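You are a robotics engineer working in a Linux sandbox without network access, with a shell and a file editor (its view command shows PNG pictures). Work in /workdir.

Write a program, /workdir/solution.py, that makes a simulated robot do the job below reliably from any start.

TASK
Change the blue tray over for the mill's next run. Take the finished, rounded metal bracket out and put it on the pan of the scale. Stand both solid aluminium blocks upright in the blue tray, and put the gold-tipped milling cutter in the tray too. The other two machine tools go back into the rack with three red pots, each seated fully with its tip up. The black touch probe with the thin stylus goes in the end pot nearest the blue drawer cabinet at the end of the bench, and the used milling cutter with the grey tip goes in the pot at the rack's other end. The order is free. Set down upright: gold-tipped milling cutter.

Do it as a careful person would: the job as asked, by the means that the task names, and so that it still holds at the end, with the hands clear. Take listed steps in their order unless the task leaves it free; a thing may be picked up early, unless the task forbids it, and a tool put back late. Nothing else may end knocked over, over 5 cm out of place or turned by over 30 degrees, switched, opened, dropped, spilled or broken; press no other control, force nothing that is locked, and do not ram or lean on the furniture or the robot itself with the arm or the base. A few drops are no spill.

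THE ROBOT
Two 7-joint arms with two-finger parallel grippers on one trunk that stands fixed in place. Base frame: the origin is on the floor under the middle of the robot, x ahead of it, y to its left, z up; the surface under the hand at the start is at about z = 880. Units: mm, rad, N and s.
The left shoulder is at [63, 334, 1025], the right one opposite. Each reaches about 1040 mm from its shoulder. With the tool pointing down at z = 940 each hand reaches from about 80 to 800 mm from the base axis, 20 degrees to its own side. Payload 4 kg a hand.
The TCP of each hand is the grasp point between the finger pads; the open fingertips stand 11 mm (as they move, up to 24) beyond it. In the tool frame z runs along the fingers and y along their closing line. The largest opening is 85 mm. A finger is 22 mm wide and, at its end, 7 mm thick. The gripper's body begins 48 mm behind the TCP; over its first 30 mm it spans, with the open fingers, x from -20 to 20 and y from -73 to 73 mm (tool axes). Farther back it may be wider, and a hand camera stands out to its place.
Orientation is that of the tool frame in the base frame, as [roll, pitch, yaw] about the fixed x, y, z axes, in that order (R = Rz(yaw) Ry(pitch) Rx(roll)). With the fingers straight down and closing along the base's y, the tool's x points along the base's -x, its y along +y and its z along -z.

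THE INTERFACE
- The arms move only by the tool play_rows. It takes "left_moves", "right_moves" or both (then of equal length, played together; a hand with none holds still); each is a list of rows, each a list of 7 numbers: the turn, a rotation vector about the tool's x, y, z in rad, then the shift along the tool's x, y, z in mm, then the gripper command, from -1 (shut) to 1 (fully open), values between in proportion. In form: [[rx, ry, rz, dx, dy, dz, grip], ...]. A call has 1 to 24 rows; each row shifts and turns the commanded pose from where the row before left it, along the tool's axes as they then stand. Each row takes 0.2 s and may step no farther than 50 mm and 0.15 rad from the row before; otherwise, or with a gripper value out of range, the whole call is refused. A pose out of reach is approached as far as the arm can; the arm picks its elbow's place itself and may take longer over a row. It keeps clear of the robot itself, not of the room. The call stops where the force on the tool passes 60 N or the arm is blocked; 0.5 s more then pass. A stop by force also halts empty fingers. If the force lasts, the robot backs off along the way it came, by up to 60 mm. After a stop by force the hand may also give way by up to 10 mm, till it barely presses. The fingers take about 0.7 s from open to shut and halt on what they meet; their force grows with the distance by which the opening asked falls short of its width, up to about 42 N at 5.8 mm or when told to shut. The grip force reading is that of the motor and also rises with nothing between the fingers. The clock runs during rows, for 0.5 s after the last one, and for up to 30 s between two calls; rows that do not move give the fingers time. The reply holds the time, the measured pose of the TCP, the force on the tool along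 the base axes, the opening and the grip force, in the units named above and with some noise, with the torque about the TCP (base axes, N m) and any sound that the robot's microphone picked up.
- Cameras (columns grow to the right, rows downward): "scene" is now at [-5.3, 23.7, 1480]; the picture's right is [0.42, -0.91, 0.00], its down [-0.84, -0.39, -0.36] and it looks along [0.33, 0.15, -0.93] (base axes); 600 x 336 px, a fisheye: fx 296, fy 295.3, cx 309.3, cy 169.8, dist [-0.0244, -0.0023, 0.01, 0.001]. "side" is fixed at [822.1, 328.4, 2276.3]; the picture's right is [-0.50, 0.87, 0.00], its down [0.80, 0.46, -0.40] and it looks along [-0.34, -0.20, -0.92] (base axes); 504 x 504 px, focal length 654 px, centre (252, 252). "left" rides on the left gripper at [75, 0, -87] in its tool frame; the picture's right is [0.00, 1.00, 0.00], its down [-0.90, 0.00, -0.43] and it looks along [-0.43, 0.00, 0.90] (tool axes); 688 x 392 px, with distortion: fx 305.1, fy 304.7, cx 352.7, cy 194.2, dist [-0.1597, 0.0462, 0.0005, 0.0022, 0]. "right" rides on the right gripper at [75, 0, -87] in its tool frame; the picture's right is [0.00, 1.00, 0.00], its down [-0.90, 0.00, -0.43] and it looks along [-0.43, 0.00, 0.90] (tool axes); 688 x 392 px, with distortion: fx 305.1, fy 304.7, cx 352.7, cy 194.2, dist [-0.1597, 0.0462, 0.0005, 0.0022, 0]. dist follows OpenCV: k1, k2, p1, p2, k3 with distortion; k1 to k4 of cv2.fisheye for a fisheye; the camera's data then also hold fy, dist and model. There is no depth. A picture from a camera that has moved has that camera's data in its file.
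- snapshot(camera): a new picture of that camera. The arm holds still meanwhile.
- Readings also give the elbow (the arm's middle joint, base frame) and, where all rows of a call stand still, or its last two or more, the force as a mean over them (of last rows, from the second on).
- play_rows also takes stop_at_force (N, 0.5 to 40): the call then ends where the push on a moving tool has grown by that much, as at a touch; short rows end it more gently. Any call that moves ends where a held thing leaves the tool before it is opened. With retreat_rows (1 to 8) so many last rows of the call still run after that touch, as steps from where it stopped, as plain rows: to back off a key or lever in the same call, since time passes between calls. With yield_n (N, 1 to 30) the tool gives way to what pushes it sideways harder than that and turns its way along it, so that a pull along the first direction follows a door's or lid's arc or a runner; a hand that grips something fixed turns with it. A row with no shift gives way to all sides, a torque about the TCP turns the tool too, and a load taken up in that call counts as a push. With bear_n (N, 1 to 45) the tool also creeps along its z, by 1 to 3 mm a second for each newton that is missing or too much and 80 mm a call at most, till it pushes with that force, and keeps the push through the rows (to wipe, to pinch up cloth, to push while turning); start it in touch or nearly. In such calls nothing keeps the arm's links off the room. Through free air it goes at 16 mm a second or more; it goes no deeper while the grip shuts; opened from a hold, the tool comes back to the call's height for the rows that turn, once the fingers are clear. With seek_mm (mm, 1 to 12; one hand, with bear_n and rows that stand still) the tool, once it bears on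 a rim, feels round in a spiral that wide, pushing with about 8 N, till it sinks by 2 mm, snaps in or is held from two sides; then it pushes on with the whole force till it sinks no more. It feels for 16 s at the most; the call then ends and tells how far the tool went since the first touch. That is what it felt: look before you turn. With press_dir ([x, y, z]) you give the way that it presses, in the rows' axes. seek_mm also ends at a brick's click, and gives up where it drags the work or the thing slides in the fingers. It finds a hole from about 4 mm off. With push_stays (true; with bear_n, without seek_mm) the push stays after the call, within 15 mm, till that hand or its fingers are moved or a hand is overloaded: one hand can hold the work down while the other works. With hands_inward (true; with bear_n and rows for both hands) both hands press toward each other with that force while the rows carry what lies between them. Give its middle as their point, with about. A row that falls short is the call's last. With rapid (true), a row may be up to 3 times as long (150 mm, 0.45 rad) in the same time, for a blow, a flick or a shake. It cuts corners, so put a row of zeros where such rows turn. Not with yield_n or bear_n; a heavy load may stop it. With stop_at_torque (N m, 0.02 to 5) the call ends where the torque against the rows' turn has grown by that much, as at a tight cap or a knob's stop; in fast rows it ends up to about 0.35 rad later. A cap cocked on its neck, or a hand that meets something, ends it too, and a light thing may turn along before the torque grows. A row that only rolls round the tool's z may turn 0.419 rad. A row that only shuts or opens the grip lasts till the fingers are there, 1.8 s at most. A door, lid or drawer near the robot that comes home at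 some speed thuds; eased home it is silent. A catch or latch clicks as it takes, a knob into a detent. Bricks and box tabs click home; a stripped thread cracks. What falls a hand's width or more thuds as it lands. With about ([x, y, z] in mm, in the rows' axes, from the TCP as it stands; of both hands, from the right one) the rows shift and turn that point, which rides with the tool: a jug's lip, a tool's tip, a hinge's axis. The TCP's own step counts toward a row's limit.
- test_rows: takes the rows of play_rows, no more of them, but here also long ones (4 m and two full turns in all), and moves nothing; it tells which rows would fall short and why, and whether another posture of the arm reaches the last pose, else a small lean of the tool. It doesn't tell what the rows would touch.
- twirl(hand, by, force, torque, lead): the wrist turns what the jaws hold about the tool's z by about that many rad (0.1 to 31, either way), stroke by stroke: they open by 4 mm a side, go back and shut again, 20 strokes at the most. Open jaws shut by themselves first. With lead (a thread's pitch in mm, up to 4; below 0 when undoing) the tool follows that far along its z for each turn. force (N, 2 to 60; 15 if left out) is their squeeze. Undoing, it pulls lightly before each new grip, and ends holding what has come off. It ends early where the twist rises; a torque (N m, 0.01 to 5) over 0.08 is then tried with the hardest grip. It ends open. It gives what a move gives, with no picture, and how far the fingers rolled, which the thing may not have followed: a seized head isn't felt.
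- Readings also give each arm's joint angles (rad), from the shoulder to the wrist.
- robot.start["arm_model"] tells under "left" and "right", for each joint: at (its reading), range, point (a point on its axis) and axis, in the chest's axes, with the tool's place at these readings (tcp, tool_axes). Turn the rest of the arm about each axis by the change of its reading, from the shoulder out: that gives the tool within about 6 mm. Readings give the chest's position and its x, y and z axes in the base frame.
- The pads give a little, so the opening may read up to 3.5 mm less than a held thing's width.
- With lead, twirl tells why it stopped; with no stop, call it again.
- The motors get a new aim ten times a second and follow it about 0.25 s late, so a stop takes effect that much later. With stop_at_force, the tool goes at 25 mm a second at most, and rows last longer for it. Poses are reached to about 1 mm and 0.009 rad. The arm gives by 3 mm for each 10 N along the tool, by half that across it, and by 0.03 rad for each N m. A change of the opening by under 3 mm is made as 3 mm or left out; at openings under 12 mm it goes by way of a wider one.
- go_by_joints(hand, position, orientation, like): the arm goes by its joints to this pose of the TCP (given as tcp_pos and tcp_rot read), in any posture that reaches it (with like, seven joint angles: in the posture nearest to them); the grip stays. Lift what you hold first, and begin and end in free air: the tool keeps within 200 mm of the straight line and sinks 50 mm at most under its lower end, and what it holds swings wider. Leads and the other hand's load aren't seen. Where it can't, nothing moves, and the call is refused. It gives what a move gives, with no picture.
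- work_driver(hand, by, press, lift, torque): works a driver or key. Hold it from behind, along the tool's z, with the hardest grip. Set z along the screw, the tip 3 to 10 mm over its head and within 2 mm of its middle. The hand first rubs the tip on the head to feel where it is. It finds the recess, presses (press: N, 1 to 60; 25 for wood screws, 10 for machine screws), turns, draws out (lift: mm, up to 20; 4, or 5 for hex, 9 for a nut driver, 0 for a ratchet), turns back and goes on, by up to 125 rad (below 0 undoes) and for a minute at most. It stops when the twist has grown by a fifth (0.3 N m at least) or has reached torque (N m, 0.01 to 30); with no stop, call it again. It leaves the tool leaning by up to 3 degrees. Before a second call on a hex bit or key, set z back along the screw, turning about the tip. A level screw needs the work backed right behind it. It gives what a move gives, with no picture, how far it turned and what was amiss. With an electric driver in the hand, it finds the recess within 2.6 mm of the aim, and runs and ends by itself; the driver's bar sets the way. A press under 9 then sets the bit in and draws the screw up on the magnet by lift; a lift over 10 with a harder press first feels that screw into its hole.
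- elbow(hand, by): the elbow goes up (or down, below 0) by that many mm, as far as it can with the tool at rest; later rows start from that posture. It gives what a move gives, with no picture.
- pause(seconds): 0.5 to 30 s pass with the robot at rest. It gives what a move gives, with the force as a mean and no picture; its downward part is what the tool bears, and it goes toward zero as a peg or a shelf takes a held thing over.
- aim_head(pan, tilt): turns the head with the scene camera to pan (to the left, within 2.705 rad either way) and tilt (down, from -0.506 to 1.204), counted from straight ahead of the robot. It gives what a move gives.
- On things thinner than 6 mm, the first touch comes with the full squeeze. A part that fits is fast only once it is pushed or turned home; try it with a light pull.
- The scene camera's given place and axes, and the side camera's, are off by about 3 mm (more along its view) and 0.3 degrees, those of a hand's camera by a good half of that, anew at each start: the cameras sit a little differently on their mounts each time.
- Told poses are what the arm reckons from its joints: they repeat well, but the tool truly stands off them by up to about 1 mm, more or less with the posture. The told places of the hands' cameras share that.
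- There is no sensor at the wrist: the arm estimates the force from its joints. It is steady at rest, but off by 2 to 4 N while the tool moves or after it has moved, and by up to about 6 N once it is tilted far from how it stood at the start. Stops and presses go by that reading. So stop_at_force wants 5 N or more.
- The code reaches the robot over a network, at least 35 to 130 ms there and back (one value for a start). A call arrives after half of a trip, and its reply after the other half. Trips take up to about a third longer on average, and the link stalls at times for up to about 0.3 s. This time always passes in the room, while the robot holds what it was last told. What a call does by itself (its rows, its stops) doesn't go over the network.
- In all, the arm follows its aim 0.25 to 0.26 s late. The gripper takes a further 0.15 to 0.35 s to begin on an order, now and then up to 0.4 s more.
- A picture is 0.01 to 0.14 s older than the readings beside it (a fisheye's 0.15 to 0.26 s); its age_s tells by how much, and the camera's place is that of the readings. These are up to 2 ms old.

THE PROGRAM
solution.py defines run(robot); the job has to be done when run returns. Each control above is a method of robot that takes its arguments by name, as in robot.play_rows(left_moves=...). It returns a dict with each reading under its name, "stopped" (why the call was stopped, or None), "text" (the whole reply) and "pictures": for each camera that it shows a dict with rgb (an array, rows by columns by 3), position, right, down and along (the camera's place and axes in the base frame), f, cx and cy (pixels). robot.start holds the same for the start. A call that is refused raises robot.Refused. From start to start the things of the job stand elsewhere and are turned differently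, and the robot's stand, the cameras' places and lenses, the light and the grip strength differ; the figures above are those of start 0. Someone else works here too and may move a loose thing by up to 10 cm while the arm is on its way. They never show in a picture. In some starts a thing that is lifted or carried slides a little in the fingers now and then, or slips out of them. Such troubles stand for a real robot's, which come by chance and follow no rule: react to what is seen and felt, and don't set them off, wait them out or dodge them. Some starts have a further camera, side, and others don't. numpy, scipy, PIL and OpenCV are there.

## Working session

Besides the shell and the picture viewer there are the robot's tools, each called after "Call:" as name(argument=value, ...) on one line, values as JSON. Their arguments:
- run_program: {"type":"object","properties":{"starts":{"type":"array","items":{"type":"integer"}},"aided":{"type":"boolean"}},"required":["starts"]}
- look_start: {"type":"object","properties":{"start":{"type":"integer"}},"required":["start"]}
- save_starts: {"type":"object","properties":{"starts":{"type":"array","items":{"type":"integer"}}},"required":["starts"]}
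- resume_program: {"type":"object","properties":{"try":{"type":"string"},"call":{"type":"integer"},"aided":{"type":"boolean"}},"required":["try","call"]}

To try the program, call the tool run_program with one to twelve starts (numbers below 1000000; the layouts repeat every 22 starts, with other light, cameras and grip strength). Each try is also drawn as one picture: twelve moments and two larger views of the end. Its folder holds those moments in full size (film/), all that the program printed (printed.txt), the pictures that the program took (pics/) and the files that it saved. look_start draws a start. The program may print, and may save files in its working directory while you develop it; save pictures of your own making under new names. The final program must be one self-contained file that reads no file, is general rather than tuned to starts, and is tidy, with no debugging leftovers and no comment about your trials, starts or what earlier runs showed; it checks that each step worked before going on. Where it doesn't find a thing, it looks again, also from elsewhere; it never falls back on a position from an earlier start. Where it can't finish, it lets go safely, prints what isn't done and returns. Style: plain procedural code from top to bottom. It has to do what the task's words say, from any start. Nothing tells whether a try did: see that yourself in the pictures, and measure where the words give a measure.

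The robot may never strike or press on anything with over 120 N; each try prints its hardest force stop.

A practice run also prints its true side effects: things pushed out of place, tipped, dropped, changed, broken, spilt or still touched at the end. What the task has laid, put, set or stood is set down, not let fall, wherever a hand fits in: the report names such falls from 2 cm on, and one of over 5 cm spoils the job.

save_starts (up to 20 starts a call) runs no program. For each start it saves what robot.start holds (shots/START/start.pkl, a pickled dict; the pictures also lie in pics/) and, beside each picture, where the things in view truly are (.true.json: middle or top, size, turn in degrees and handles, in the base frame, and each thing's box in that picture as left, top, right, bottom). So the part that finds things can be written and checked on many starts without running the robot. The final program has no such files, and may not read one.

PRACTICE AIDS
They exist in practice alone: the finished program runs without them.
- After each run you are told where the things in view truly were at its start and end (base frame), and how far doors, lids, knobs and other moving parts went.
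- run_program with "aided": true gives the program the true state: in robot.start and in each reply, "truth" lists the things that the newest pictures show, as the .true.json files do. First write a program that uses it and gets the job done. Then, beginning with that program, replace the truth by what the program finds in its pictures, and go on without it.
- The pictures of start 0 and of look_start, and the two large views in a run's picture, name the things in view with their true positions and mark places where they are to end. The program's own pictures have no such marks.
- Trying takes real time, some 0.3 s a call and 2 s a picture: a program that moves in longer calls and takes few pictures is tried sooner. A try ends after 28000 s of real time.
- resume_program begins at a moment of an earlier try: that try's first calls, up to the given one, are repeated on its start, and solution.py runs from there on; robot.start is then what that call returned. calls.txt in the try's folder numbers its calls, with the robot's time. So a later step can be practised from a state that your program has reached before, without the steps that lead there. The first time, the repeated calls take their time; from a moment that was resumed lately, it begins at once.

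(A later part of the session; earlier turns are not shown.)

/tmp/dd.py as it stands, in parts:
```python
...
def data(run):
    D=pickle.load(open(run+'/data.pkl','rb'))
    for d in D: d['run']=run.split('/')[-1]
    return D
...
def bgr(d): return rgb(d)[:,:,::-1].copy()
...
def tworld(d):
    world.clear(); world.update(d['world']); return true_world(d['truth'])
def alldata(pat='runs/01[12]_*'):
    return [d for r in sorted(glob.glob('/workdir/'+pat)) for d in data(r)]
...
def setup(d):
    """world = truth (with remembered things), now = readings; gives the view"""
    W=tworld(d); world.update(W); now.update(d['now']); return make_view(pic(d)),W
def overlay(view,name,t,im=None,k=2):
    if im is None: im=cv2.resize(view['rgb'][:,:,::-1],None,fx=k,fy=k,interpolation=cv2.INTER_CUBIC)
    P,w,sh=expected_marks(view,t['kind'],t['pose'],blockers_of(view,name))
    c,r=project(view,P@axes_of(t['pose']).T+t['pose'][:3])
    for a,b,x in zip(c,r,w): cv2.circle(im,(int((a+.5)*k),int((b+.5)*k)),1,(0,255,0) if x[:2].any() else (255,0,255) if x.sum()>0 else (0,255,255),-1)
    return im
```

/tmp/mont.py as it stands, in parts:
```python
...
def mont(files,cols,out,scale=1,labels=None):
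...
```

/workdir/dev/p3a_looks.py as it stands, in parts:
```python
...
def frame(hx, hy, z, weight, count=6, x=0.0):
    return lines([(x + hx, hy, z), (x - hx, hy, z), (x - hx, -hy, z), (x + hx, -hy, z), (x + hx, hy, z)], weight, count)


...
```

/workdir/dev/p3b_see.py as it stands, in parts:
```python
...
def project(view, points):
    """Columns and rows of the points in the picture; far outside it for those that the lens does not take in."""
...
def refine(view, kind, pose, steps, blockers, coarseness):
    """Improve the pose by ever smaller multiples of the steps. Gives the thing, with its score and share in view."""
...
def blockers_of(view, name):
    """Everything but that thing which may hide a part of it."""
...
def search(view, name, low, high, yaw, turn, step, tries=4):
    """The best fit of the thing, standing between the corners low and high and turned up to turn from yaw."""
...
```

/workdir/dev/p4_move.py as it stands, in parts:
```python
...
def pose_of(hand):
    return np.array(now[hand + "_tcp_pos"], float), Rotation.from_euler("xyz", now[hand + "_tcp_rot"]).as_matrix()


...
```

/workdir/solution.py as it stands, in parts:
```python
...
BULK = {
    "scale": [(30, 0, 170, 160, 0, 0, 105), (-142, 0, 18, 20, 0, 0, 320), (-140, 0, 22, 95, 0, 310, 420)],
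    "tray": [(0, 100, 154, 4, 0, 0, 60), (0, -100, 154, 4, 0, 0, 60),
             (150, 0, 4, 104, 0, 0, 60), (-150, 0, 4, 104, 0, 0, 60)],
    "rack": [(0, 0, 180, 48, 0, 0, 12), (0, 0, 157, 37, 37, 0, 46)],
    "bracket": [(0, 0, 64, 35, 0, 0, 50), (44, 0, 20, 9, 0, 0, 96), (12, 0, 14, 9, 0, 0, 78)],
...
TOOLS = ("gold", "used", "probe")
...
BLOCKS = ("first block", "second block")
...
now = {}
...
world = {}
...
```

```bash
cd /workdir; cat /tmp/mont.py; mkdir -p /tmp/v; cat > /tmp/a1.py <<'E'
import sys; sys.path.insert(0,'/tmp')
from dd import *
runs=sorted(glob.glob('/workdir/runs/01[12]_*')); print([r.split('/')[-1] for r in runs])
ims=[]
for r in (runs[0],runs[4]):
    D=data(r)
    print([d['tag'] for d in D][:20])
    ims+=[bgr(d) for d in D[:4]]
im=np.vstack([np.hstack([ims[0],ims[4]]),np.hstack([ims[1],ims[5]]),np.hstack([ims[2],ims[6]]),np.hstack([ims[3],ims[7]])])
cv2.imwrite('/tmp/v/a.png',im)
E
python3 /tmp/a1.py
```

```text
import cv2,numpy as np,sys
def mont(files,cols,out,scale=1,labels=None):
    ims=[cv2.imread(f) if isinstance(f,str) else f for f in files]
    h=max(i.shape[0] for i in ims); w=max(i.shape[1] for i in ims)
    rows=(len(ims)+cols-1)//cols
    M=np.zeros((rows*h,cols*w,3),np.uint8)
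    for k,i in enumerate(ims):
        i=i.copy()
        if labels: cv2.putText(i,str(labels[k]),(4,16),0,0.55,(0,255,255),2)
        M[k//cols*h:k//cols*h+i.shape[0],k%cols*w:k%cols*w+i.shape[1]]=i
    if scale!=1: M=cv2.resize(M,None,fx=scale,fy=scale,interpolation=cv2.INTER_CUBIC if scale>1 else cv2.INTER_AREA)
    cv2.imwrite(out,M)
if __name__=='__main__':
    mont([f'shots/{s}/pics/000_side.png' for s in range(12)],4,'/tmp/v/side0.png',labels=range(12))
    mont([f'shots/{s}/pics/000_scene.png' for s in range(12)],3,'/tmp/v/scene0.png',labels=range(12))
['011_start1', '011_start14', '011_start4', '012_start110', '012_start112', '012_start113', '012_start115', '012_start116', '012_start117', '012_start118', '012_start119', '012_start120', '012_start123', '012_start126', '012_start131']
['first', 'right', 'left', 'survey', 'close bracket', 'close bracket', 'load bracket', 'load bracket', 'close bracket', 'survey', 'close first block', 'close first block', 'load first block', 'close tray', 'load first block', 'close first block', 'survey', 'close second block', 'close second block', 'load second block']
['first', 'right', 'left', 'survey', 'close bracket', 'close bracket', 'close bracket', 'survey', 'close bracket', 'close bracket', 'load bracket', 'load bracket', 'close bracket', 'survey', 'close first block', 'close first block', 'load first block', 'close tray', 'load first block', 'close first block']
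```

View /tmp/v/a.png

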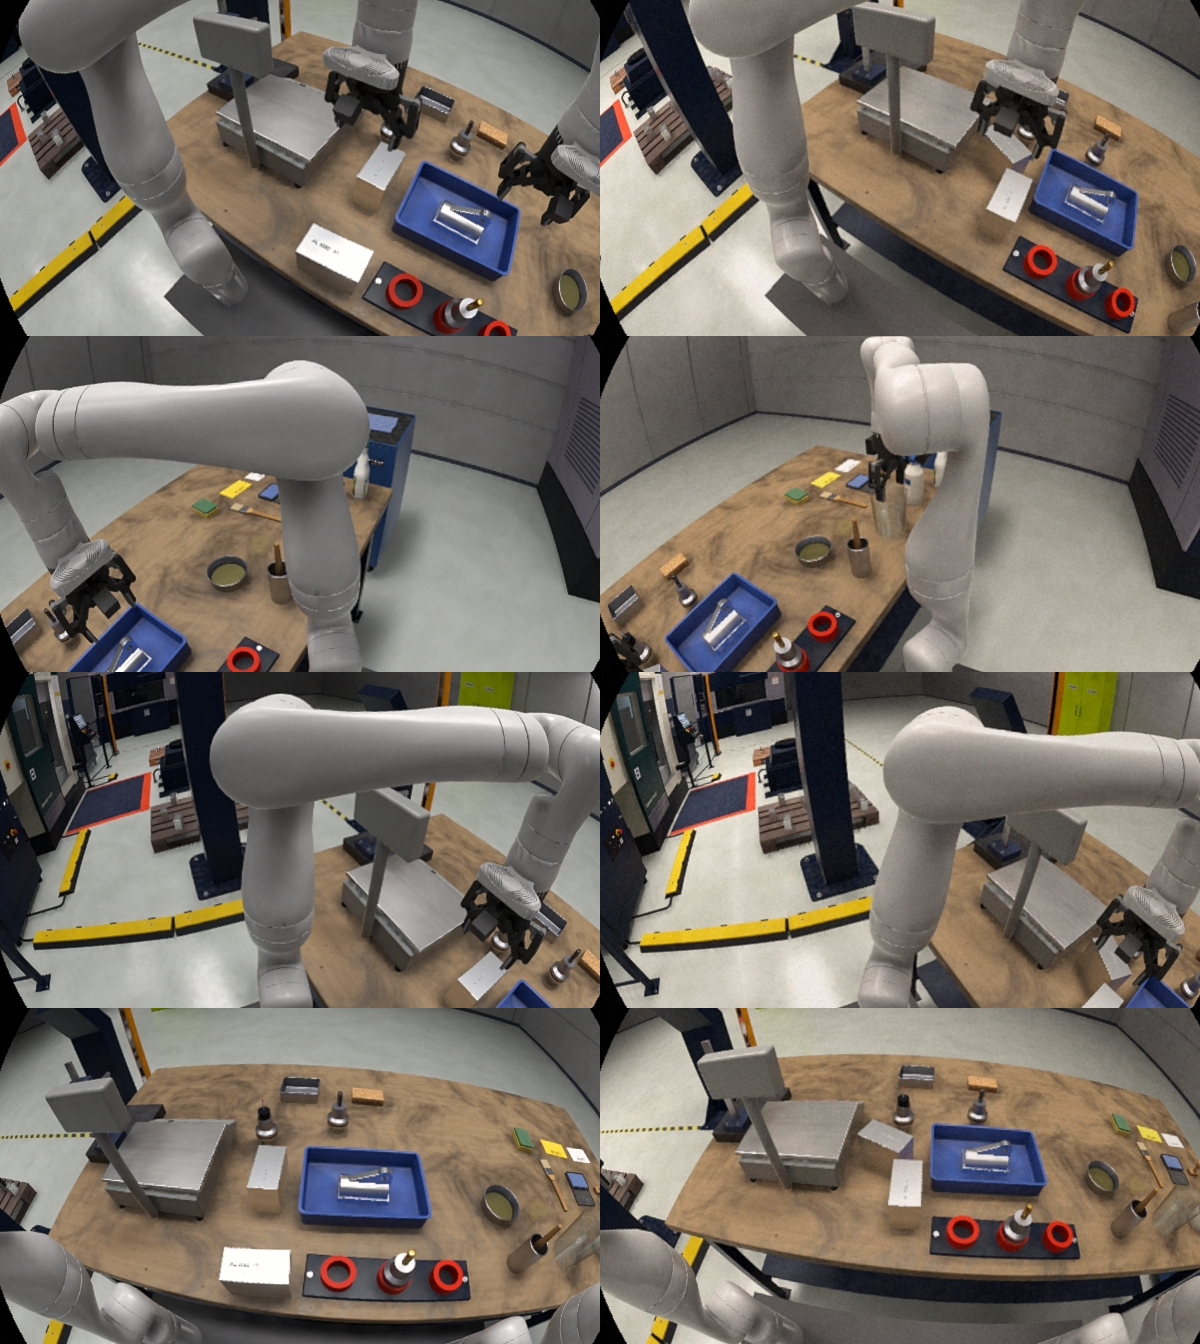

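```bash
cd /workdir; cat > /tmp/v2.py <<'E'
import sys; sys.path.insert(0,'/tmp')
from dd import *
import collections,time
part=int(sys.argv[1])
runs=sorted(glob.glob('/workdir/runs/01[12]_*'))[part::2]
for r in runs:
    D=data(r); out=[]
    d=D[0]; view,W=setup(d); W0=dict(world); world.clear()
    t0=time.time(); f=search(view,'scale',np.array([250,-800]),np.array([900,900]),0,.5,16,6)
    out.append('scale0 %.2f e%.0f t%.1f'%(f['score'],np.linalg.norm(f['xy']-W['scale']['xy']),time.time()-t0))
    d=D[3]; view,W=setup(d); world.clear()
    for n,step,turn,yaw in (('tray',16,np.pi/2,np.pi/2),('rack',12,np.pi/2,np.pi/2),('scale',16,.5,0),('first block',10,np.pi/2,0),('second block',10,np.pi/2,0),('gold',7,0,0),('probe',7,0,0),('used',7,0,0),('bracket',9,np.pi,0)):
        t0=time.time()
        f=search(view,n,np.array([150,-700]),np.array([1000,900]),yaw,turn,step,6); world[n]=f
        e=min(np.linalg.norm(f['xy']-W[m]['xy']) for m in (BLOCKS if n in BLOCKS else [n]) if m in W)
        out.append('%s %.2f e%.0f t%.1f'%(n[:5],f['score'],e,time.time()-t0))
    print(r[-8:],' | '.join(out),flush=True)
E
export OMP_NUM_THREADS=1 OPENBLAS_NUM_THREADS=1; (timeout 550 python3 /tmp/v2.py 0 > /tmp/o0 2>&1 & timeout 550 python3 /tmp/v2.py 1 > /tmp/o1 2>&1; wait); cat /tmp/o0 /tmp/o1
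```

```text
1_start1 scale0 0.53 e13 t1.0 | tray 0.70 e3 t2.5 | rack 0.41 e6 t12.4 | scale 0.55 e2 t1.4 | first 0.71 e2 t4.1 | secon 0.66 e5 t4.1 | gold 0.39 e6 t1.0 | probe 0.48 e2 t1.0 | used 0.51 e4 t1.0 | brack 0.49 e556 t10.1
1_start4 scale0 0.50 e3 t1.2 | tray 0.66 e3 t2.9 | rack 0.55 e2 t13.5 | scale 0.56 e8 t1.6 | first 0.74 e4 t4.7 | secon 0.69 e3 t4.7 | gold 0.43 e2 t1.2 | probe 0.44 e4 t1.1 | used 0.50 e4 t1.2 | brack 0.47 e433 t11.6
start112 scale0 0.55 e6 t1.4 | tray 0.66 e6 t3.3 | rack 0.58 e1 t15.1 | scale 0.52 e6 t1.8 | first 0.74 e1 t5.0 | secon 0.67 e2 t5.1 | gold 0.49 e1 t1.3 | probe 0.40 e2 t1.4 | used 0.45 e2 t1.4 | brack 0.49 e437 t11.8
start115 scale0 0.56 e9 t1.3 | tray 0.67 e12 t3.0 | rack 0.49 e4 t13.9 | scale 0.57 e10 t1.6 | first 0.78 e5 t4.4 | secon 0.75 e5 t4.3 | gold 0.39 e4 t1.0 | probe 0.46 e7 t1.1 | used 0.49 e6 t1.2 | brack 0.50 e437 t10.6
start117 scale0 0.49 e7 t1.1 | tray 0.70 e4 t2.9 | rack 0.55 e3 t14.1 | scale 0.53 e4 t1.5 | first 0.74 e3 t4.4 | secon 0.67 e3 t4.4 | gold 0.43 e3 t1.1 | probe 0.40 e4 t1.0 | used 0.46 e3 t1.3 | brack 0.48 e861 t10.8
start119 scale0 0.43 e21 t1.2 | tray 0.70 e4 t2.9 | rack 0.48 e1 t13.6 | scale 0.41 e3 t1.5 | first 0.72 e5 t4.3 | secon 0.69 e3 t4.4 | gold 0.40 e1 t1.1 | probe 0.46 e6 t1.1 | used 0.54 e8 t1.1 | brack 0.46 e427 t10.7
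start123 scale0 0.58 e5 t1.2 | tray 0.65 e8 t2.9 | rack 0.51 e9 t13.8 | scale 0.54 e5 t1.5 | first 0.76 e8 t4.2 | secon 0.69 e9 t4.4 | gold 0.43 e9 t1.0 | probe 0.41 e10 t1.1 | used 0.50 e11 t1.1 | brack 0.48 e638 t10.7
start131 scale0 0.54 e6 t1.1 | tray 0.54 e12 t2.9 | rack 0.59 e5 t13.8 | scale 0.59 e4 t1.5 | first 0.74 e4 t4.4 | secon 0.73 e5 t4.5 | gold 0.49 e4 t1.1 | probe 0.42 e8 t1.1 | used 0.37 e1088 t1.1 | brack 0.49 e393 t10.9
_start14 scale0 0.48 e13 t1.0 | tray 0.70 e6 t2.6 | rack 0.56 e2 t12.4 | scale 0.59 e3 t1.4 | first 0.75 e2 t4.1 | secon 0.73 e2 t4.0 | gold 0.43 e2 t0.9 | probe 0.42 e3 t0.9 | used 0.44 e5 t1.0 | brack 0.53 e864 t9.8
start110 scale0 0.54 e10 t1.1 | tray 0.72 e3 t2.8 | rack 0.58 e4 t13.5 | scale 0.52 e10 t1.5 | first 0.78 e4 t4.6 | secon 0.71 e4 t4.7 | gold 0.46 e4 t1.1 | probe 0.44 e4 t1.1 | used 0.51 e3 t1.1 | brack 0.49 e430 t11.3
start113 scale0 0.51 e7 t1.2 | tray 0.72 e7 t3.0 | rack 0.58 e7 t15.5 | scale 0.50 e6 t1.7 | first 0.76 e6 t4.9 | secon 0.71 e7 t4.9 | gold 0.44 e6 t1.2 | probe 0.41 e7 t1.3 | used 0.49 e6 t1.3 | brack 0.43 e539 t12.3
start116 scale0 0.58 e3 t1.2 | tray 0.64 e8 t3.0 | rack 0.45 e7 t13.5 | scale 0.59 e3 t1.5 | first 0.71 e6 t4.5 | secon 0.71 e7 t4.4 | gold 0.39 e6 t1.0 | probe 0.38 e8 t1.0 | used 0.49 e8 t1.1 | brack 0.47 e881 t10.6
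start118 scale0 0.48 e1 t1.1 | tray 0.66 e3 t2.8 | rack 0.51 e3 t13.9 | scale 0.51 e2 t1.5 | first 0.76 e2 t4.5 | secon 0.77 e2 t4.5 | gold 0.44 e4 t1.0 | probe 0.47 e3 t1.0 | used 0.52 e6 t1.1 | brack 0.55 e3 t10.8
start120 scale0 0.51 e3 t1.2 | tray 0.69 e2 t3.0 | rack 0.57 e1 t14.0 | scale 0.50 e2 t1.6 | first 0.72 e2 t4.4 | secon 0.65 e2 t4.5 | gold 0.40 e2 t1.1 | probe 0.47 e4 t1.1 | used 0.49 e3 t1.2 | brack 0.45 e739 t10.5
start126 scale0 0.43 e57 t1.1 | tray 0.70 e3 t2.8 | rack 0.46 e4 t13.0 | scale 0.44 e5 t1.5 | first 0.72 e6 t4.2 | secon 0.72 e8 t4.3 | gold 0.41 e3 t1.1 | probe 0.44 e6 t1.1 | used 0.51 e5 t1.1 | brack 0.49 e413 t11.2
```

```bash
cd /workdir; cat > /tmp/a2.py <<'E'
import sys; sys.path.insert(0,'/tmp')
from dd import *
runs=sorted(glob.glob('/workdir/runs/01[12]_*'))
def crop(d,n,z=50,r=30,k=4):
    view,W=setup(d); 
    if n not in W: return np.zeros((2*r*k,2*r*k,3),np.uint8)
    c,rr=project(view,W[n]['pose'][None,:3]+[0,0,z]); c,rr=int(c[0]),int(rr[0])
    im=cv2.copyMakeBorder(bgr(d),r,r,r,r,0)[rr:rr+2*r,c:c+2*r]
    return cv2.resize(im,None,fx=k,fy=k,interpolation=cv2.INTER_CUBIC)
ims=[]
sel=[runs[i] for i in (0,3,6,10,13,14)]
for n,i in (('used',0),('probe',0),('gold',0),('bracket',0),('bracket',-1)):
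    for r in sel:
        S=[d for d in data(r) if d['tag']=='survey']
        ims.append(crop(S[i],n,z=70 if n in TOOLS else 40,r=33 if n!='bracket' else 44,k=4 if n!='bracket' else 3))
mont(ims,6,'/tmp/v/a.png')
E
python3 /tmp/a2.py
```

```text
(no output)
```

View /tmp/v/a.png

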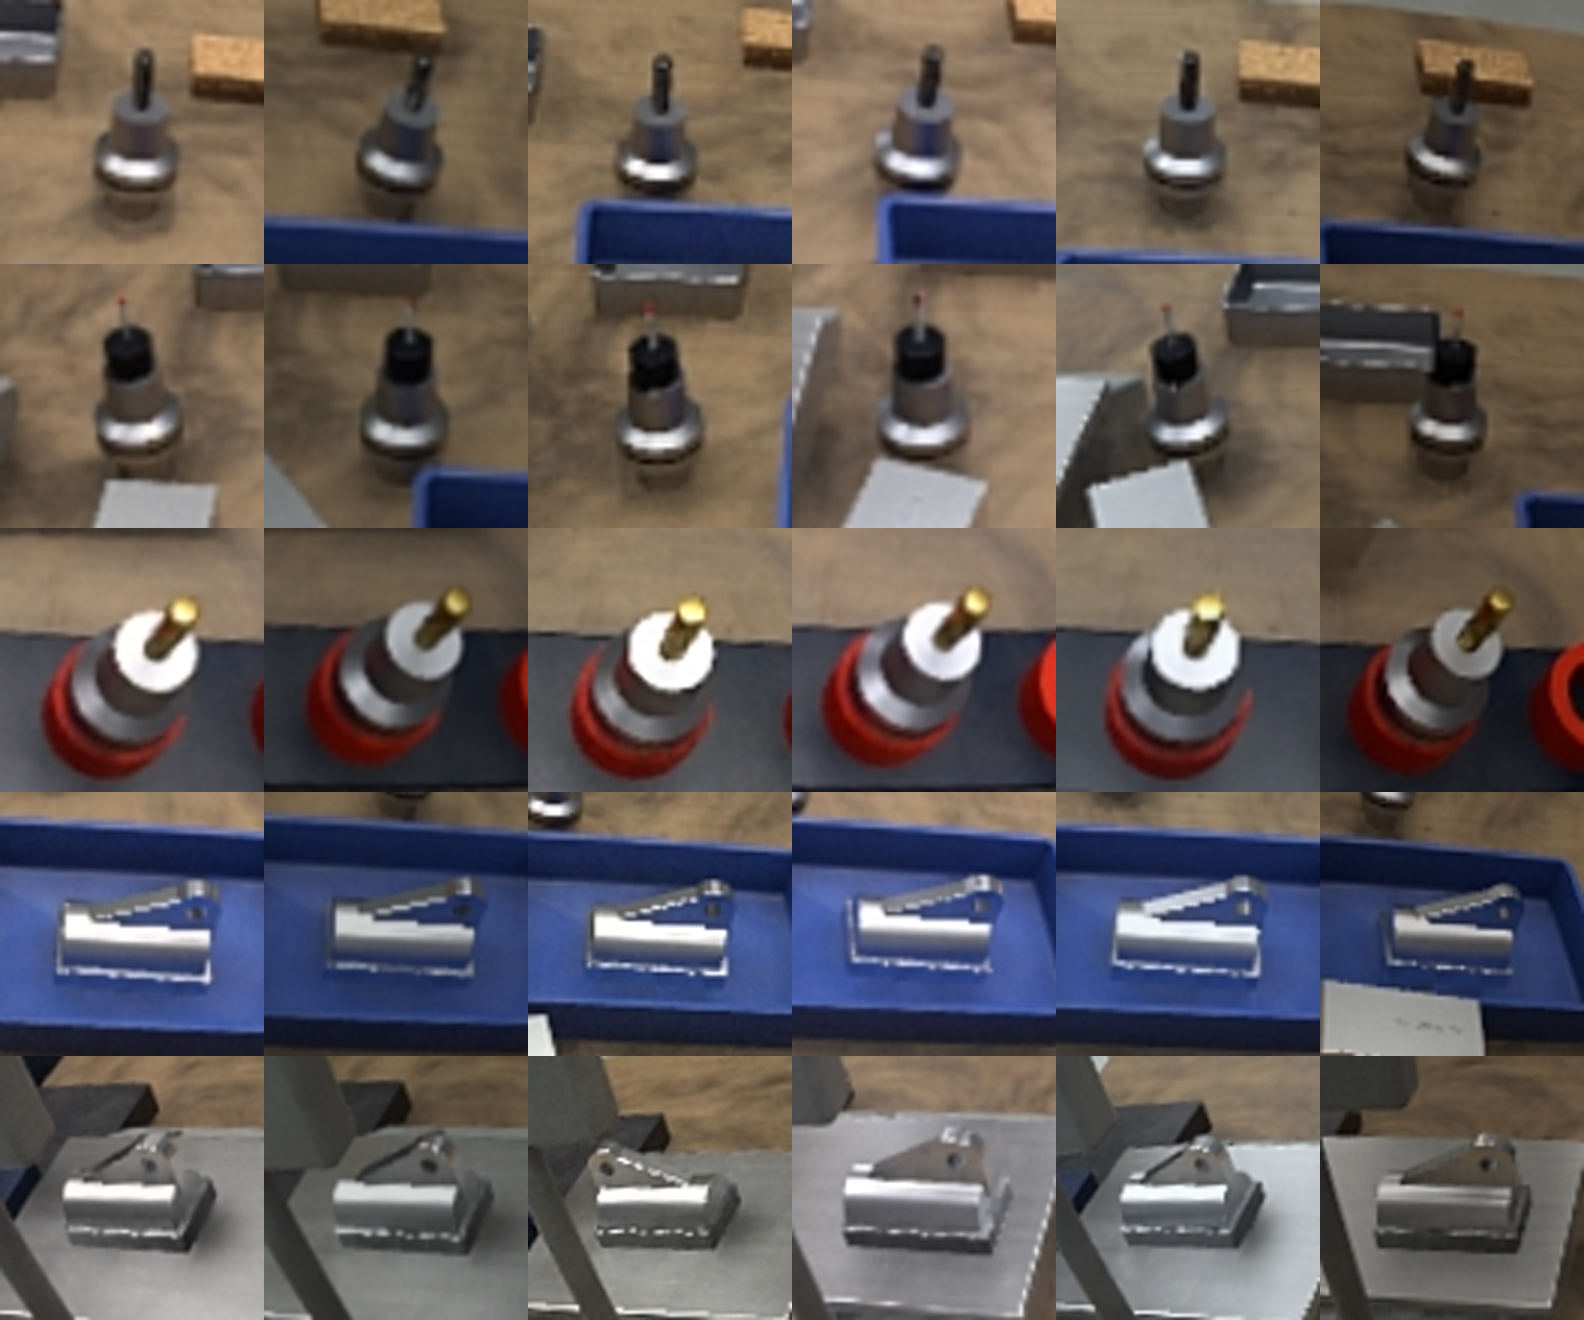

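```bash
cd /workdir; cat > /tmp/a3.py <<'E'
import sys; sys.path.insert(0,'/tmp')
from dd import *
A=alldata()
ims=[]
for n in ('bracket','first block','used','probe'):
    L=[d for d in A if d['tag']=='load '+n]
    for d in (L[0],L[5],L[11]):
        view,W=setup(d); im=bgr(d)
        if n in W: overlay(view,n,W[n],im,1)
        ims.append(im[:,90:620])
mont(ims,3,'/tmp/v/a.png')
for d in A:
    if d['tag'].startswith('load'):
        n=d['tag'][5:]; W=tworld(d)
        if n not in W: print(d['run'],n,'not in truth'); continue
        b=d['world'][n]; e=W[n]['pose'][:3]-b['pose'][:3]; now.update(d['now']); p,R=pose_of(d['cam'])
        if np.linalg.norm(e)>2.5: print(d['run'][4:],d['now']['time'],n,'tool axes',e@R,'dz %.1f'%e[2],'tilt %.3f'%W[n]['pose'][4],'lean %.2f'%np.arccos(-R[2,2]),'w',d['now'][d['cam']+'_gripper_width'])
E
python3 /tmp/a3.py
```

```text
start1 60.8 bracket tool axes [0.24 0.07 8.73] dz -8.7 tilt 0.017 lean 0.01 w 16.1
start1 112.5 first block tool axes [-0.86  0.22  4.9 ] dz -4.9 tilt 0.000 lean 0.00 w 70.1
start1 271.0 used tool axes [-4.64  1.06  1.86] dz -4.2 tilt 0.035 lean 0.62 w 41.9
start14 249.1 first block tool axes [-0.05  1.    2.38] dz -1.9 tilt 0.017 lean 0.67 w 70.0
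start14 254.8 first block tool axes [-12.39   0.29  19.32] dz -22.8 tilt 0.122 lean 0.68 w 70.0
start4 476.6 second block tool axes [-1.45 -0.88  3.07] dz -3.3 tilt 0.035 lean 0.67 w 69.9
start112 96.2 bracket tool axes [-3.2  -0.34  4.62] dz -5.6 tilt 0.052 lean 0.52 w 16.0
start112 138.6 first block tool axes [ 0.06  0.27 10.51] dz -10.5 tilt 0.017 lean 0.01 w 70.0
start112 191.9 second block tool axes [-1.29  0.17  2.18] dz -2.5 tilt 0.017 lean 0.67 w 70.0
start112 251.1 used tool axes [-4.24  0.82  5.94] dz -7.3 tilt 0.035 lean 0.62 w 42.5
start116 151.0 second block tool axes [0.97 0.5  3.  ] dz -3.0 tilt 0.000 lean 0.01 w 70.0
start117 225.4 used tool axes [-3.73 -0.4   2.98] dz -4.6 tilt 0.035 lean 0.62 w 42.5
start118 220.1 used tool axes [-9.8   1.    3.08] dz -8.2 tilt 0.070 lean 0.62 w 40.7
start119 59.5 bracket tool axes [-9.59 -0.25 11.03] dz -14.6 tilt 0.070 lean 0.78 w 16.0
start119 293.2 second block tool axes [-0.08 -0.04  3.8 ] dz -3.8 tilt 0.000 lean 0.01 w 70.1
start119 344.2 second block tool axes [0.18 0.52 5.51] dz -5.5 tilt 0.000 lean 0.00 w 70.1
start120 60.9 bracket tool axes [-3.63  2.22  7.85] dz -8.6 tilt 0.070 lean 0.52 w 16.0
start120 107.9 first block tool axes [0.34 0.68 5.41] dz -5.4 tilt 0.017 lean 0.01 w 69.9
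start120 298.2 probe tool axes [-5.57  0.16  1.78] dz -4.7 tilt 0.035 lean 0.62 w 41.6
start120 360.1 gold tool axes [-7.6  -0.61  3.02] dz -6.9 tilt 0.052 lean 0.63 w 41.6
start123 159.3 second block tool axes [0.25 0.58 3.23] dz -2.4 tilt 0.017 lean 0.66 w 70.0
start126 102.9 second block tool axes [-1.17 -0.13  2.52] dz -2.7 tilt 0.035 lean 0.68 w 69.9
start126 108.2 second block tool axes [-1.13  0.32  2.81] dz -2.9 tilt 0.035 lean 0.68 w 69.9
start126 325.9 first block tool axes [ 0.78 -0.98  2.39] dz -1.4 tilt 0.017 lean 0.67 w 69.9
start126 331.8 first block tool axes [-2.08  0.11  3.58] dz -4.1 tilt 0.035 lean 0.68 w 69.9
start131 60.7 bracket tool axes [-2.12  1.    1.98] dz -2.9 tilt 0.017 lean 0.78 w 16.1
start131 108.0 first block tool axes [-3.15  0.14  5.8 ] dz -6.5 tilt 0.017 lean 0.68 w 70.1
start131 166.6 used tool axes [-7.13 -0.69 11.12] dz -13.2 tilt 0.035 lean 0.61 w 41.5
```

View /tmp/v/a.png

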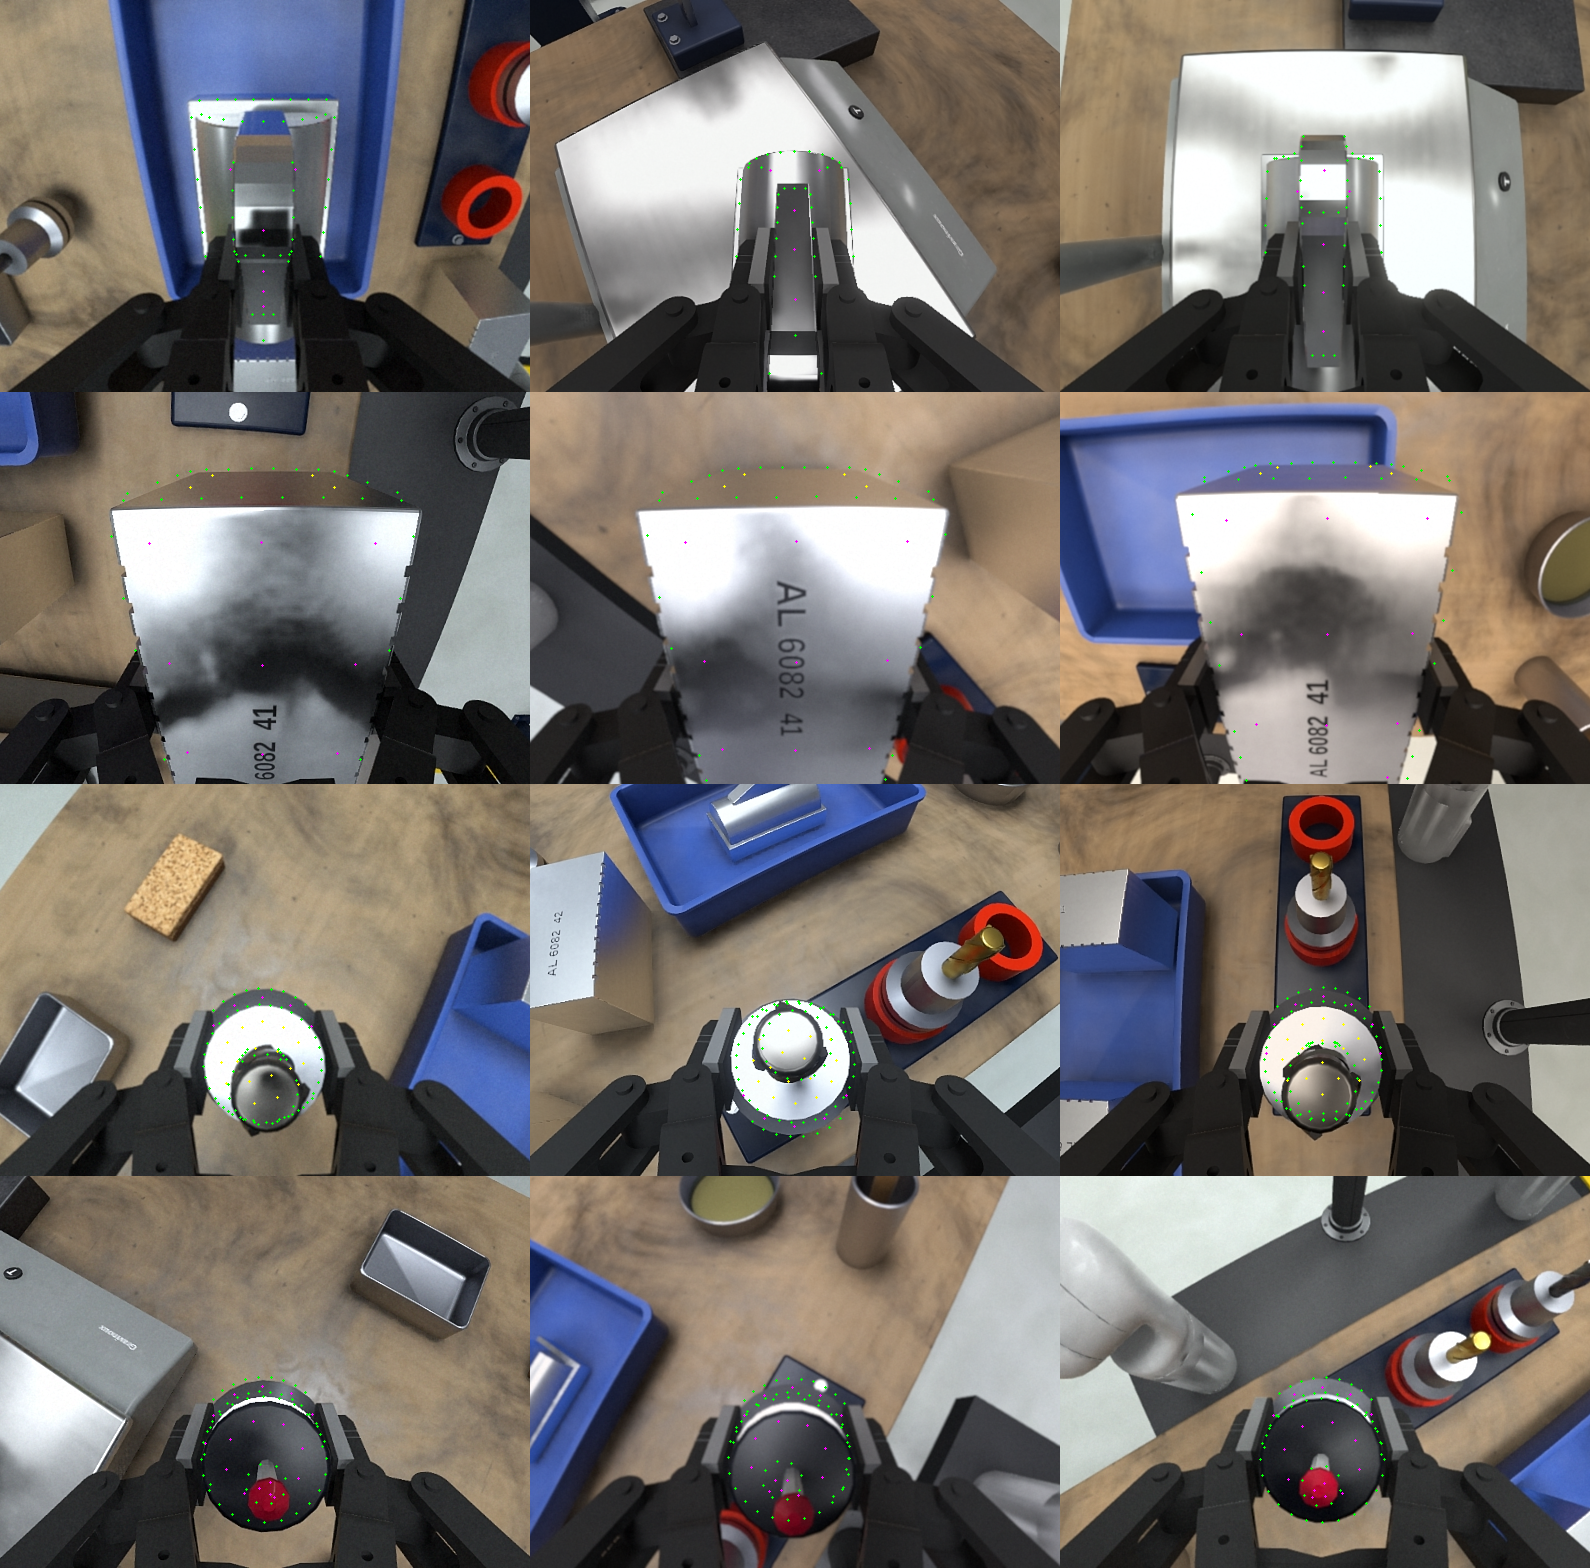

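```bash
cd /workdir; cat > /tmp/c1.py <<'E'
import sys; sys.path.insert(0,'/tmp')
from dd import *
A=[d for d in alldata() if d['tag'].startswith('close') and 'block' in d['tag']]
print([t for t in A[0]['truth'] if 'block' in t['name']][0])
import itertools
R={}
for d in A[::2]:
    n=d['tag'][6:]; view,W=setup(d)
    if n not in W: continue
    t=W[n]; p,Rr=pose_of(d['cam']); near=np.linalg.norm(p-t['pose'][:3]-[0,0,80])<30
    bl=blockers_of(view,n)
    for hx,hy,top in itertools.product((62,63.5,65),(33.5,35),(97,98.5,100)):
        LOOKS['block']=np.vstack([frame(hx,hy,top,6,12),frame(hx,hy,0,1.5)])
        f=refine(view,'block',t['pose'],3*np.diag([1,1,1,1/74,0,0])[[0,1,3]],bl,3)
        e=(f['pose']-t['pose'])[:3]@Rr
        R.setdefault((near,hx,hy,top),[]).append([f['score'],*e])
for k in sorted(R):
    v=np.array(R[k]); print(k,len(v),v.mean(0).round(3),v.std(0).round(2))
E
time python3 /tmp/c1.py
```

```text
{'name': 'aluminium block', 'centre': [214.0, 128.0, 930.0], 'size': [130.0, 70.0, 100.0], 'yaw': -85.0, 'tilt': 0, 'foot_top_z': [880.0, 980.0]}
(np.False_, 62, 33.5, 97) 37 [-1.  0.  0.  0.] [0. 0. 0. 0.]
(np.False_, 62, 33.5, 98.5) 37 [-1.  0.  0.  0.] [0. 0. 0. 0.]
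(np.False_, 62, 33.5, 100) 37 [ 0.44  0.1  -0.27  0.05] [0.07 1.94 1.61 0.75]
(np.False_, 62, 35, 97) 37 [ 0.72 -0.54 -0.59  0.25] [0.13 1.77 1.56 0.58]
(np.False_, 62, 35, 98.5) 37 [ 0.71 -0.36 -0.51  0.1 ] [0.15 1.49 1.55 0.43]
(np.False_, 62, 35, 100) 37 [ 0.47 -0.12 -0.47  0.15] [0.06 2.32 1.51 0.89]
(np.False_, 63.5, 33.5, 97) 37 [-1.  0.  0.  0.] [0. 0. 0. 0.]
(np.False_, 63.5, 33.5, 98.5) 37 [-1.  0.  0.  0.] [0. 0. 0. 0.]
(np.False_, 63.5, 33.5, 100) 37 [ 0.53  0.16 -0.23  0.  ] [0.13 1.15 1.66 0.43]
(np.False_, 63.5, 35, 97) 37 [ 0.71 -0.79 -0.58  0.21] [0.13 1.93 1.56 0.52]
(np.False_, 63.5, 35, 98.5) 37 [ 0.7  -0.38 -0.43  0.08] [0.16 1.26 1.66 0.47]
(np.False_, 63.5, 35, 100) 37 [ 0.57  0.18 -0.28  0.09] [0.06 1.36 1.65 0.56]
(np.False_, 65, 33.5, 97) 37 [ 0.84 -0.34  0.35  0.12] [0.07 1.16 2.42 0.45]
(np.False_, 65, 33.5, 98.5) 37 [ 0.65 -0.14 -0.61  0.2 ] [0.14 1.32 1.88 0.46]
(np.False_, 65, 33.5, 100) 37 [ 0.56 -0.13 -0.56  0.09] [0.07 1.28 1.59 0.56]
(np.False_, 65, 35, 97) 37 [ 0.71 -0.36 -0.55  0.12] [0.09 1.16 1.53 0.46]
(np.False_, 65, 35, 98.5) 37 [ 0.63 -0.12 -0.47  0.2 ] [0.13 1.26 1.64 0.47]
(np.False_, 65, 35, 100) 37 [ 0.61  0.03 -0.61  0.14] [0.15 1.44 1.85 0.56]
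(np.True_, 62, 33.5, 97) 17 [-1.  0.  0.  0.] [0. 0. 0. 0.]
(np.True_, 62, 33.5, 98.5) 17 [-1.  0.  0.  0.] [0. 0. 0. 0.]
(np.True_, 62, 33.5, 100) 17 [0.42 1.99 0.05 0.72] [0.09 0.96 1.19 0.9 ]
(np.True_, 62, 35, 97) 17 [-0.27  0.47 -0.22  0.39] [0.79 1.3  0.64 1.05]
(np.True_, 62, 35, 98.5) 17 [ 0.4  -0.42  0.22  0.2 ] [0.09 2.29 1.17 0.85]
(np.True_, 62, 35, 100) 17 [ 0.46  2.07 -0.62  0.82] [0.06 0.96 0.92 0.98]
(np.True_, 63.5, 33.5, 97) 17 [-1.  0.  0.  0.] [0. 0. 0. 0.]
(np.True_, 63.5, 33.5, 98.5) 17 [-1.  0.  0.  0.] [0. 0. 0. 0.]
(np.True_, 63.5, 33.5, 100) 17 [ 0.45  0.84 -0.45  0.43] [0.06 1.02 1.28 0.7 ]
(np.True_, 63.5, 35, 97) 17 [-0.28  0.03 -0.18  0.03] [0.77 0.63 0.52 0.51]
(np.True_, 63.5, 35, 98.5) 17 [ 0.39 -0.92  0.16  0.03] [0.08 1.72 1.32 0.42]
(np.True_, 63.5, 35, 100) 17 [ 0.51  0.83 -0.01  0.42] [0.08 1.01 1.58 0.69]
(np.True_, 65, 33.5, 97) 17 [-0.09 -0.67  0.2  -0.02] [0.86 0.98 2.04 0.08]
(np.True_, 65, 33.5, 98.5) 17 [ 0.73 -0.27 -0.91  0.25] [0.05 1.34 2.93 0.63]
(np.True_, 65, 33.5, 100) 17 [ 0.45 -0.51 -0.25 -0.03] [0.05 1.07 1.52 0.52]
(np.True_, 65, 35, 97) 17 [ 0.62 -0.57 -0.38  0.06] [0.17 1.13 2.42 0.37]
(np.True_, 65, 35, 98.5) 17 [ 0.48 -0.27 -0.33  0.24] [0.07 1.33 1.17 0.61]
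(np.True_, 65, 35, 100) 17 [ 0.5  -0.49 -0.52 -0.02] [0.1  1.07 1.45 0.53]<string>:729: RuntimeWarning: invalid value encountered in scalar divide

real	0m12.963s
user	0m13.005s
sys	0m0.156s
```

```bash
cd /workdir; cat > /tmp/c1.py <<'E'
import sys; sys.path.insert(0,'/tmp')
from dd import *
A=[d for d in alldata() if d['tag'].startswith('close') and 'block' in d['tag']]
import itertools
R={}
for d in A[::2]+A[1::4]:
    n=d['tag'][6:]; view,W=setup(d)
    if n not in W: continue
    t=W[n]; p,Rr=pose_of(d['cam']); near=bool(np.linalg.norm(p-t['pose'][:3]-[0,0,80])<30)
    bl=blockers_of(view,n); B=BULK['block']
    for hx,hy,top in itertools.product((62,63,64,65),(33,34,35),(99,100)):
        BULK['block']=[(0,0,hx,hy,0,0,top)]
        LOOKS['block']=np.vstack([frame(hx,hy,top,6,12)])
        f=refine(view,'block',t['pose'],3*np.diag([1,1,1,1/74,0,0])[[0,1,3]],bl,3)
        e=(f['pose']-t['pose'])[:3]@Rr
        R.setdefault((near,hx,hy,top),[]).append([f['score'],*e])
    BULK['block']=B
for k in sorted(R):
    v=np.array(R[k]); print(k,len(v),v.mean(0).round(3),v.std(0).round(2))
ims=[]
for d in (A[0],A[1],A[7],A[8]):
    ims.append(bgr(d)[40:392,150:560])
mont(ims,2,'/tmp/v/a.png',1.6)
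E
time python3 /tmp/c1.py
```

```text
(False, 62, 33, 99) 55 [ 0.39  0.06  0.04 -0.15] [0.04 1.97 1.7  0.88]
(False, 62, 33, 100) 55 [ 0.41  0.   -0.15  0.  ] [0.04 1.9  1.73 0.82]
(False, 62, 34, 99) 55 [ 0.47 -0.   -0.55 -0.03] [0.07 2.26 1.38 0.98]
(False, 62, 34, 100) 55 [ 0.49 -0.15 -0.49  0.07] [0.08 2.07 1.36 0.85]
(False, 62, 35, 99) 55 [ 0.46 -0.01 -0.58  0.13] [0.06 2.2  1.42 0.98]
(False, 62, 35, 100) 55 [ 0.47 -0.19 -0.58  0.21] [0.06 2.33 1.37 0.97]
(False, 63, 33, 99) 55 [ 0.43  0.15  0.09 -0.15] [0.06 1.56 1.88 0.66]
(False, 63, 33, 100) 55 [ 0.45  0.23  0.01 -0.1 ] [0.08 1.33 1.72 0.56]
(False, 63, 34, 99) 55 [ 0.49  0.26 -0.53 -0.03] [0.11 1.54 1.43 0.7 ]
(False, 63, 34, 100) 55 [ 0.54  0.17 -0.56 -0.06] [0.12 1.44 1.41 0.63]
(False, 63, 35, 99) 55 [ 0.53 -0.09 -0.54  0.02] [0.05 1.75 1.38 0.69]
(False, 63, 35, 100) 55 [ 0.53 -0.06 -0.52 -0.06] [0.06 1.55 1.67 0.6 ]
(False, 64, 33, 99) 55 [ 0.48 -0.07  0.19  0.15] [0.08 1.44 1.77 0.61]
(False, 64, 33, 100) 55 [ 0.5   0.21 -0.12  0.16] [0.08 1.29 1.92 0.62]
(False, 64, 34, 99) 55 [ 0.54  0.11 -0.39  0.12] [0.14 1.09 1.45 0.5 ]
(False, 64, 34, 100) 55 [ 0.57  0.18 -0.55  0.09] [0.13 1.09 1.45 0.52]
(False, 64, 35, 99) 55 [ 0.59 -0.1  -0.54  0.11] [0.06 1.34 1.5  0.58]
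(False, 64, 35, 100) 55 [ 0.58  0.11 -0.38  0.07] [0.07 1.14 1.74 0.53]
(False, 65, 33, 99) 55 [ 0.53 -0.17  0.19  0.15] [0.08 1.31 1.81 0.57]
(False, 65, 33, 100) 55 [ 0.54 -0.08  0.03  0.13] [0.07 1.42 1.61 0.59]
(False, 65, 34, 99) 55 [ 0.58 -0.14 -0.31  0.18] [0.09 1.31 1.42 0.54]
(False, 65, 34, 100) 55 [ 0.6  -0.14 -0.52  0.12] [0.07 1.29 1.43 0.55]
(False, 65, 35, 99) 55 [ 0.64 -0.11 -0.55  0.2 ] [0.13 1.31 1.43 0.54]
(False, 65, 35, 100) 55 [ 0.62 -0.   -0.51  0.17] [0.14 1.42 1.73 0.57]
(True, 62, 33, 99) 26 [0.41 1.94 0.32 0.73] [0.08 1.01 1.57 0.94]
(True, 62, 33, 100) 26 [0.42 1.83 0.17 0.6 ] [0.09 0.99 1.35 0.78]
(True, 62, 34, 99) 26 [0.46 1.96 0.11 0.74] [0.08 1.05 1.05 0.95]
(True, 62, 34, 100) 26 [0.47 2.04 0.24 0.79] [0.09 1.14 1.2  1.09]
(True, 62, 35, 99) 26 [ 0.45  2.15 -0.09  0.89] [0.07 1.08 1.25 1.09]
(True, 62, 35, 100) 26 [ 0.45  1.84 -0.29  0.66] [0.06 1.07 1.39 0.86]
(True, 63, 33, 99) 26 [ 0.42  1.19 -0.06  0.58] [0.07 1.04 1.77 0.83]
(True, 63, 33, 100) 26 [ 0.44  1.04 -0.09  0.43] [0.06 0.99 1.47 0.69]
(True, 63, 34, 99) 26 [0.43 1.19 0.13 0.58] [0.08 1.04 1.5  0.83]
(True, 63, 34, 100) 26 [ 0.47  1.05 -0.15  0.43] [0.1  0.98 1.41 0.7 ]
(True, 63, 35, 99) 26 [0.46 1.19 0.04 0.58] [0.05 1.05 1.51 0.83]
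(True, 63, 35, 100) 26 [ 0.48  1.05 -0.36  0.43] [0.07 0.98 1.31 0.68]
(True, 64, 33, 99) 26 [0.43 0.28 1.03 0.29] [0.06 1.11 1.46 0.63]
(True, 64, 33, 100) 26 [0.44 0.16 0.7  0.15] [0.08 1.01 1.62 0.55]
(True, 64, 34, 99) 26 [0.45 0.28 0.56 0.29] [0.08 1.11 1.26 0.63]
(True, 64, 34, 100) 26 [ 0.48  0.19 -0.11  0.14] [0.12 1.06 1.58 0.55]
(True, 64, 35, 99) 26 [ 0.47  0.29 -0.18  0.3 ] [0.07 1.1  1.11 0.64]
(True, 64, 35, 100) 26 [0.5  0.15 0.14 0.14] [0.09 1.01 1.58 0.54]
(True, 65, 33, 99) 26 [ 0.44 -0.61  0.38  0.01] [0.06 1.17 1.78 0.52]
(True, 65, 33, 100) 26 [ 0.45 -0.75  0.39 -0.15] [0.05 1.03 1.64 0.51]
(True, 65, 34, 99) 26 [ 0.46 -0.62  0.15  0.  ] [0.07 1.17 1.45 0.53]
(True, 65, 34, 100) 26 [ 0.49 -0.75  0.25 -0.14] [0.09 1.04 1.3  0.51]
(True, 65, 35, 99) 26 [ 0.48 -0.62 -0.02  0.01] [0.09 1.17 1.24 0.53]
(True, 65, 35, 100) 26 [ 0.51 -0.75 -0.14 -0.14] [0.09 1.05 1.57 0.52]
real	0m31.224s
user	0m31.284s
sys	0m0.136s
```

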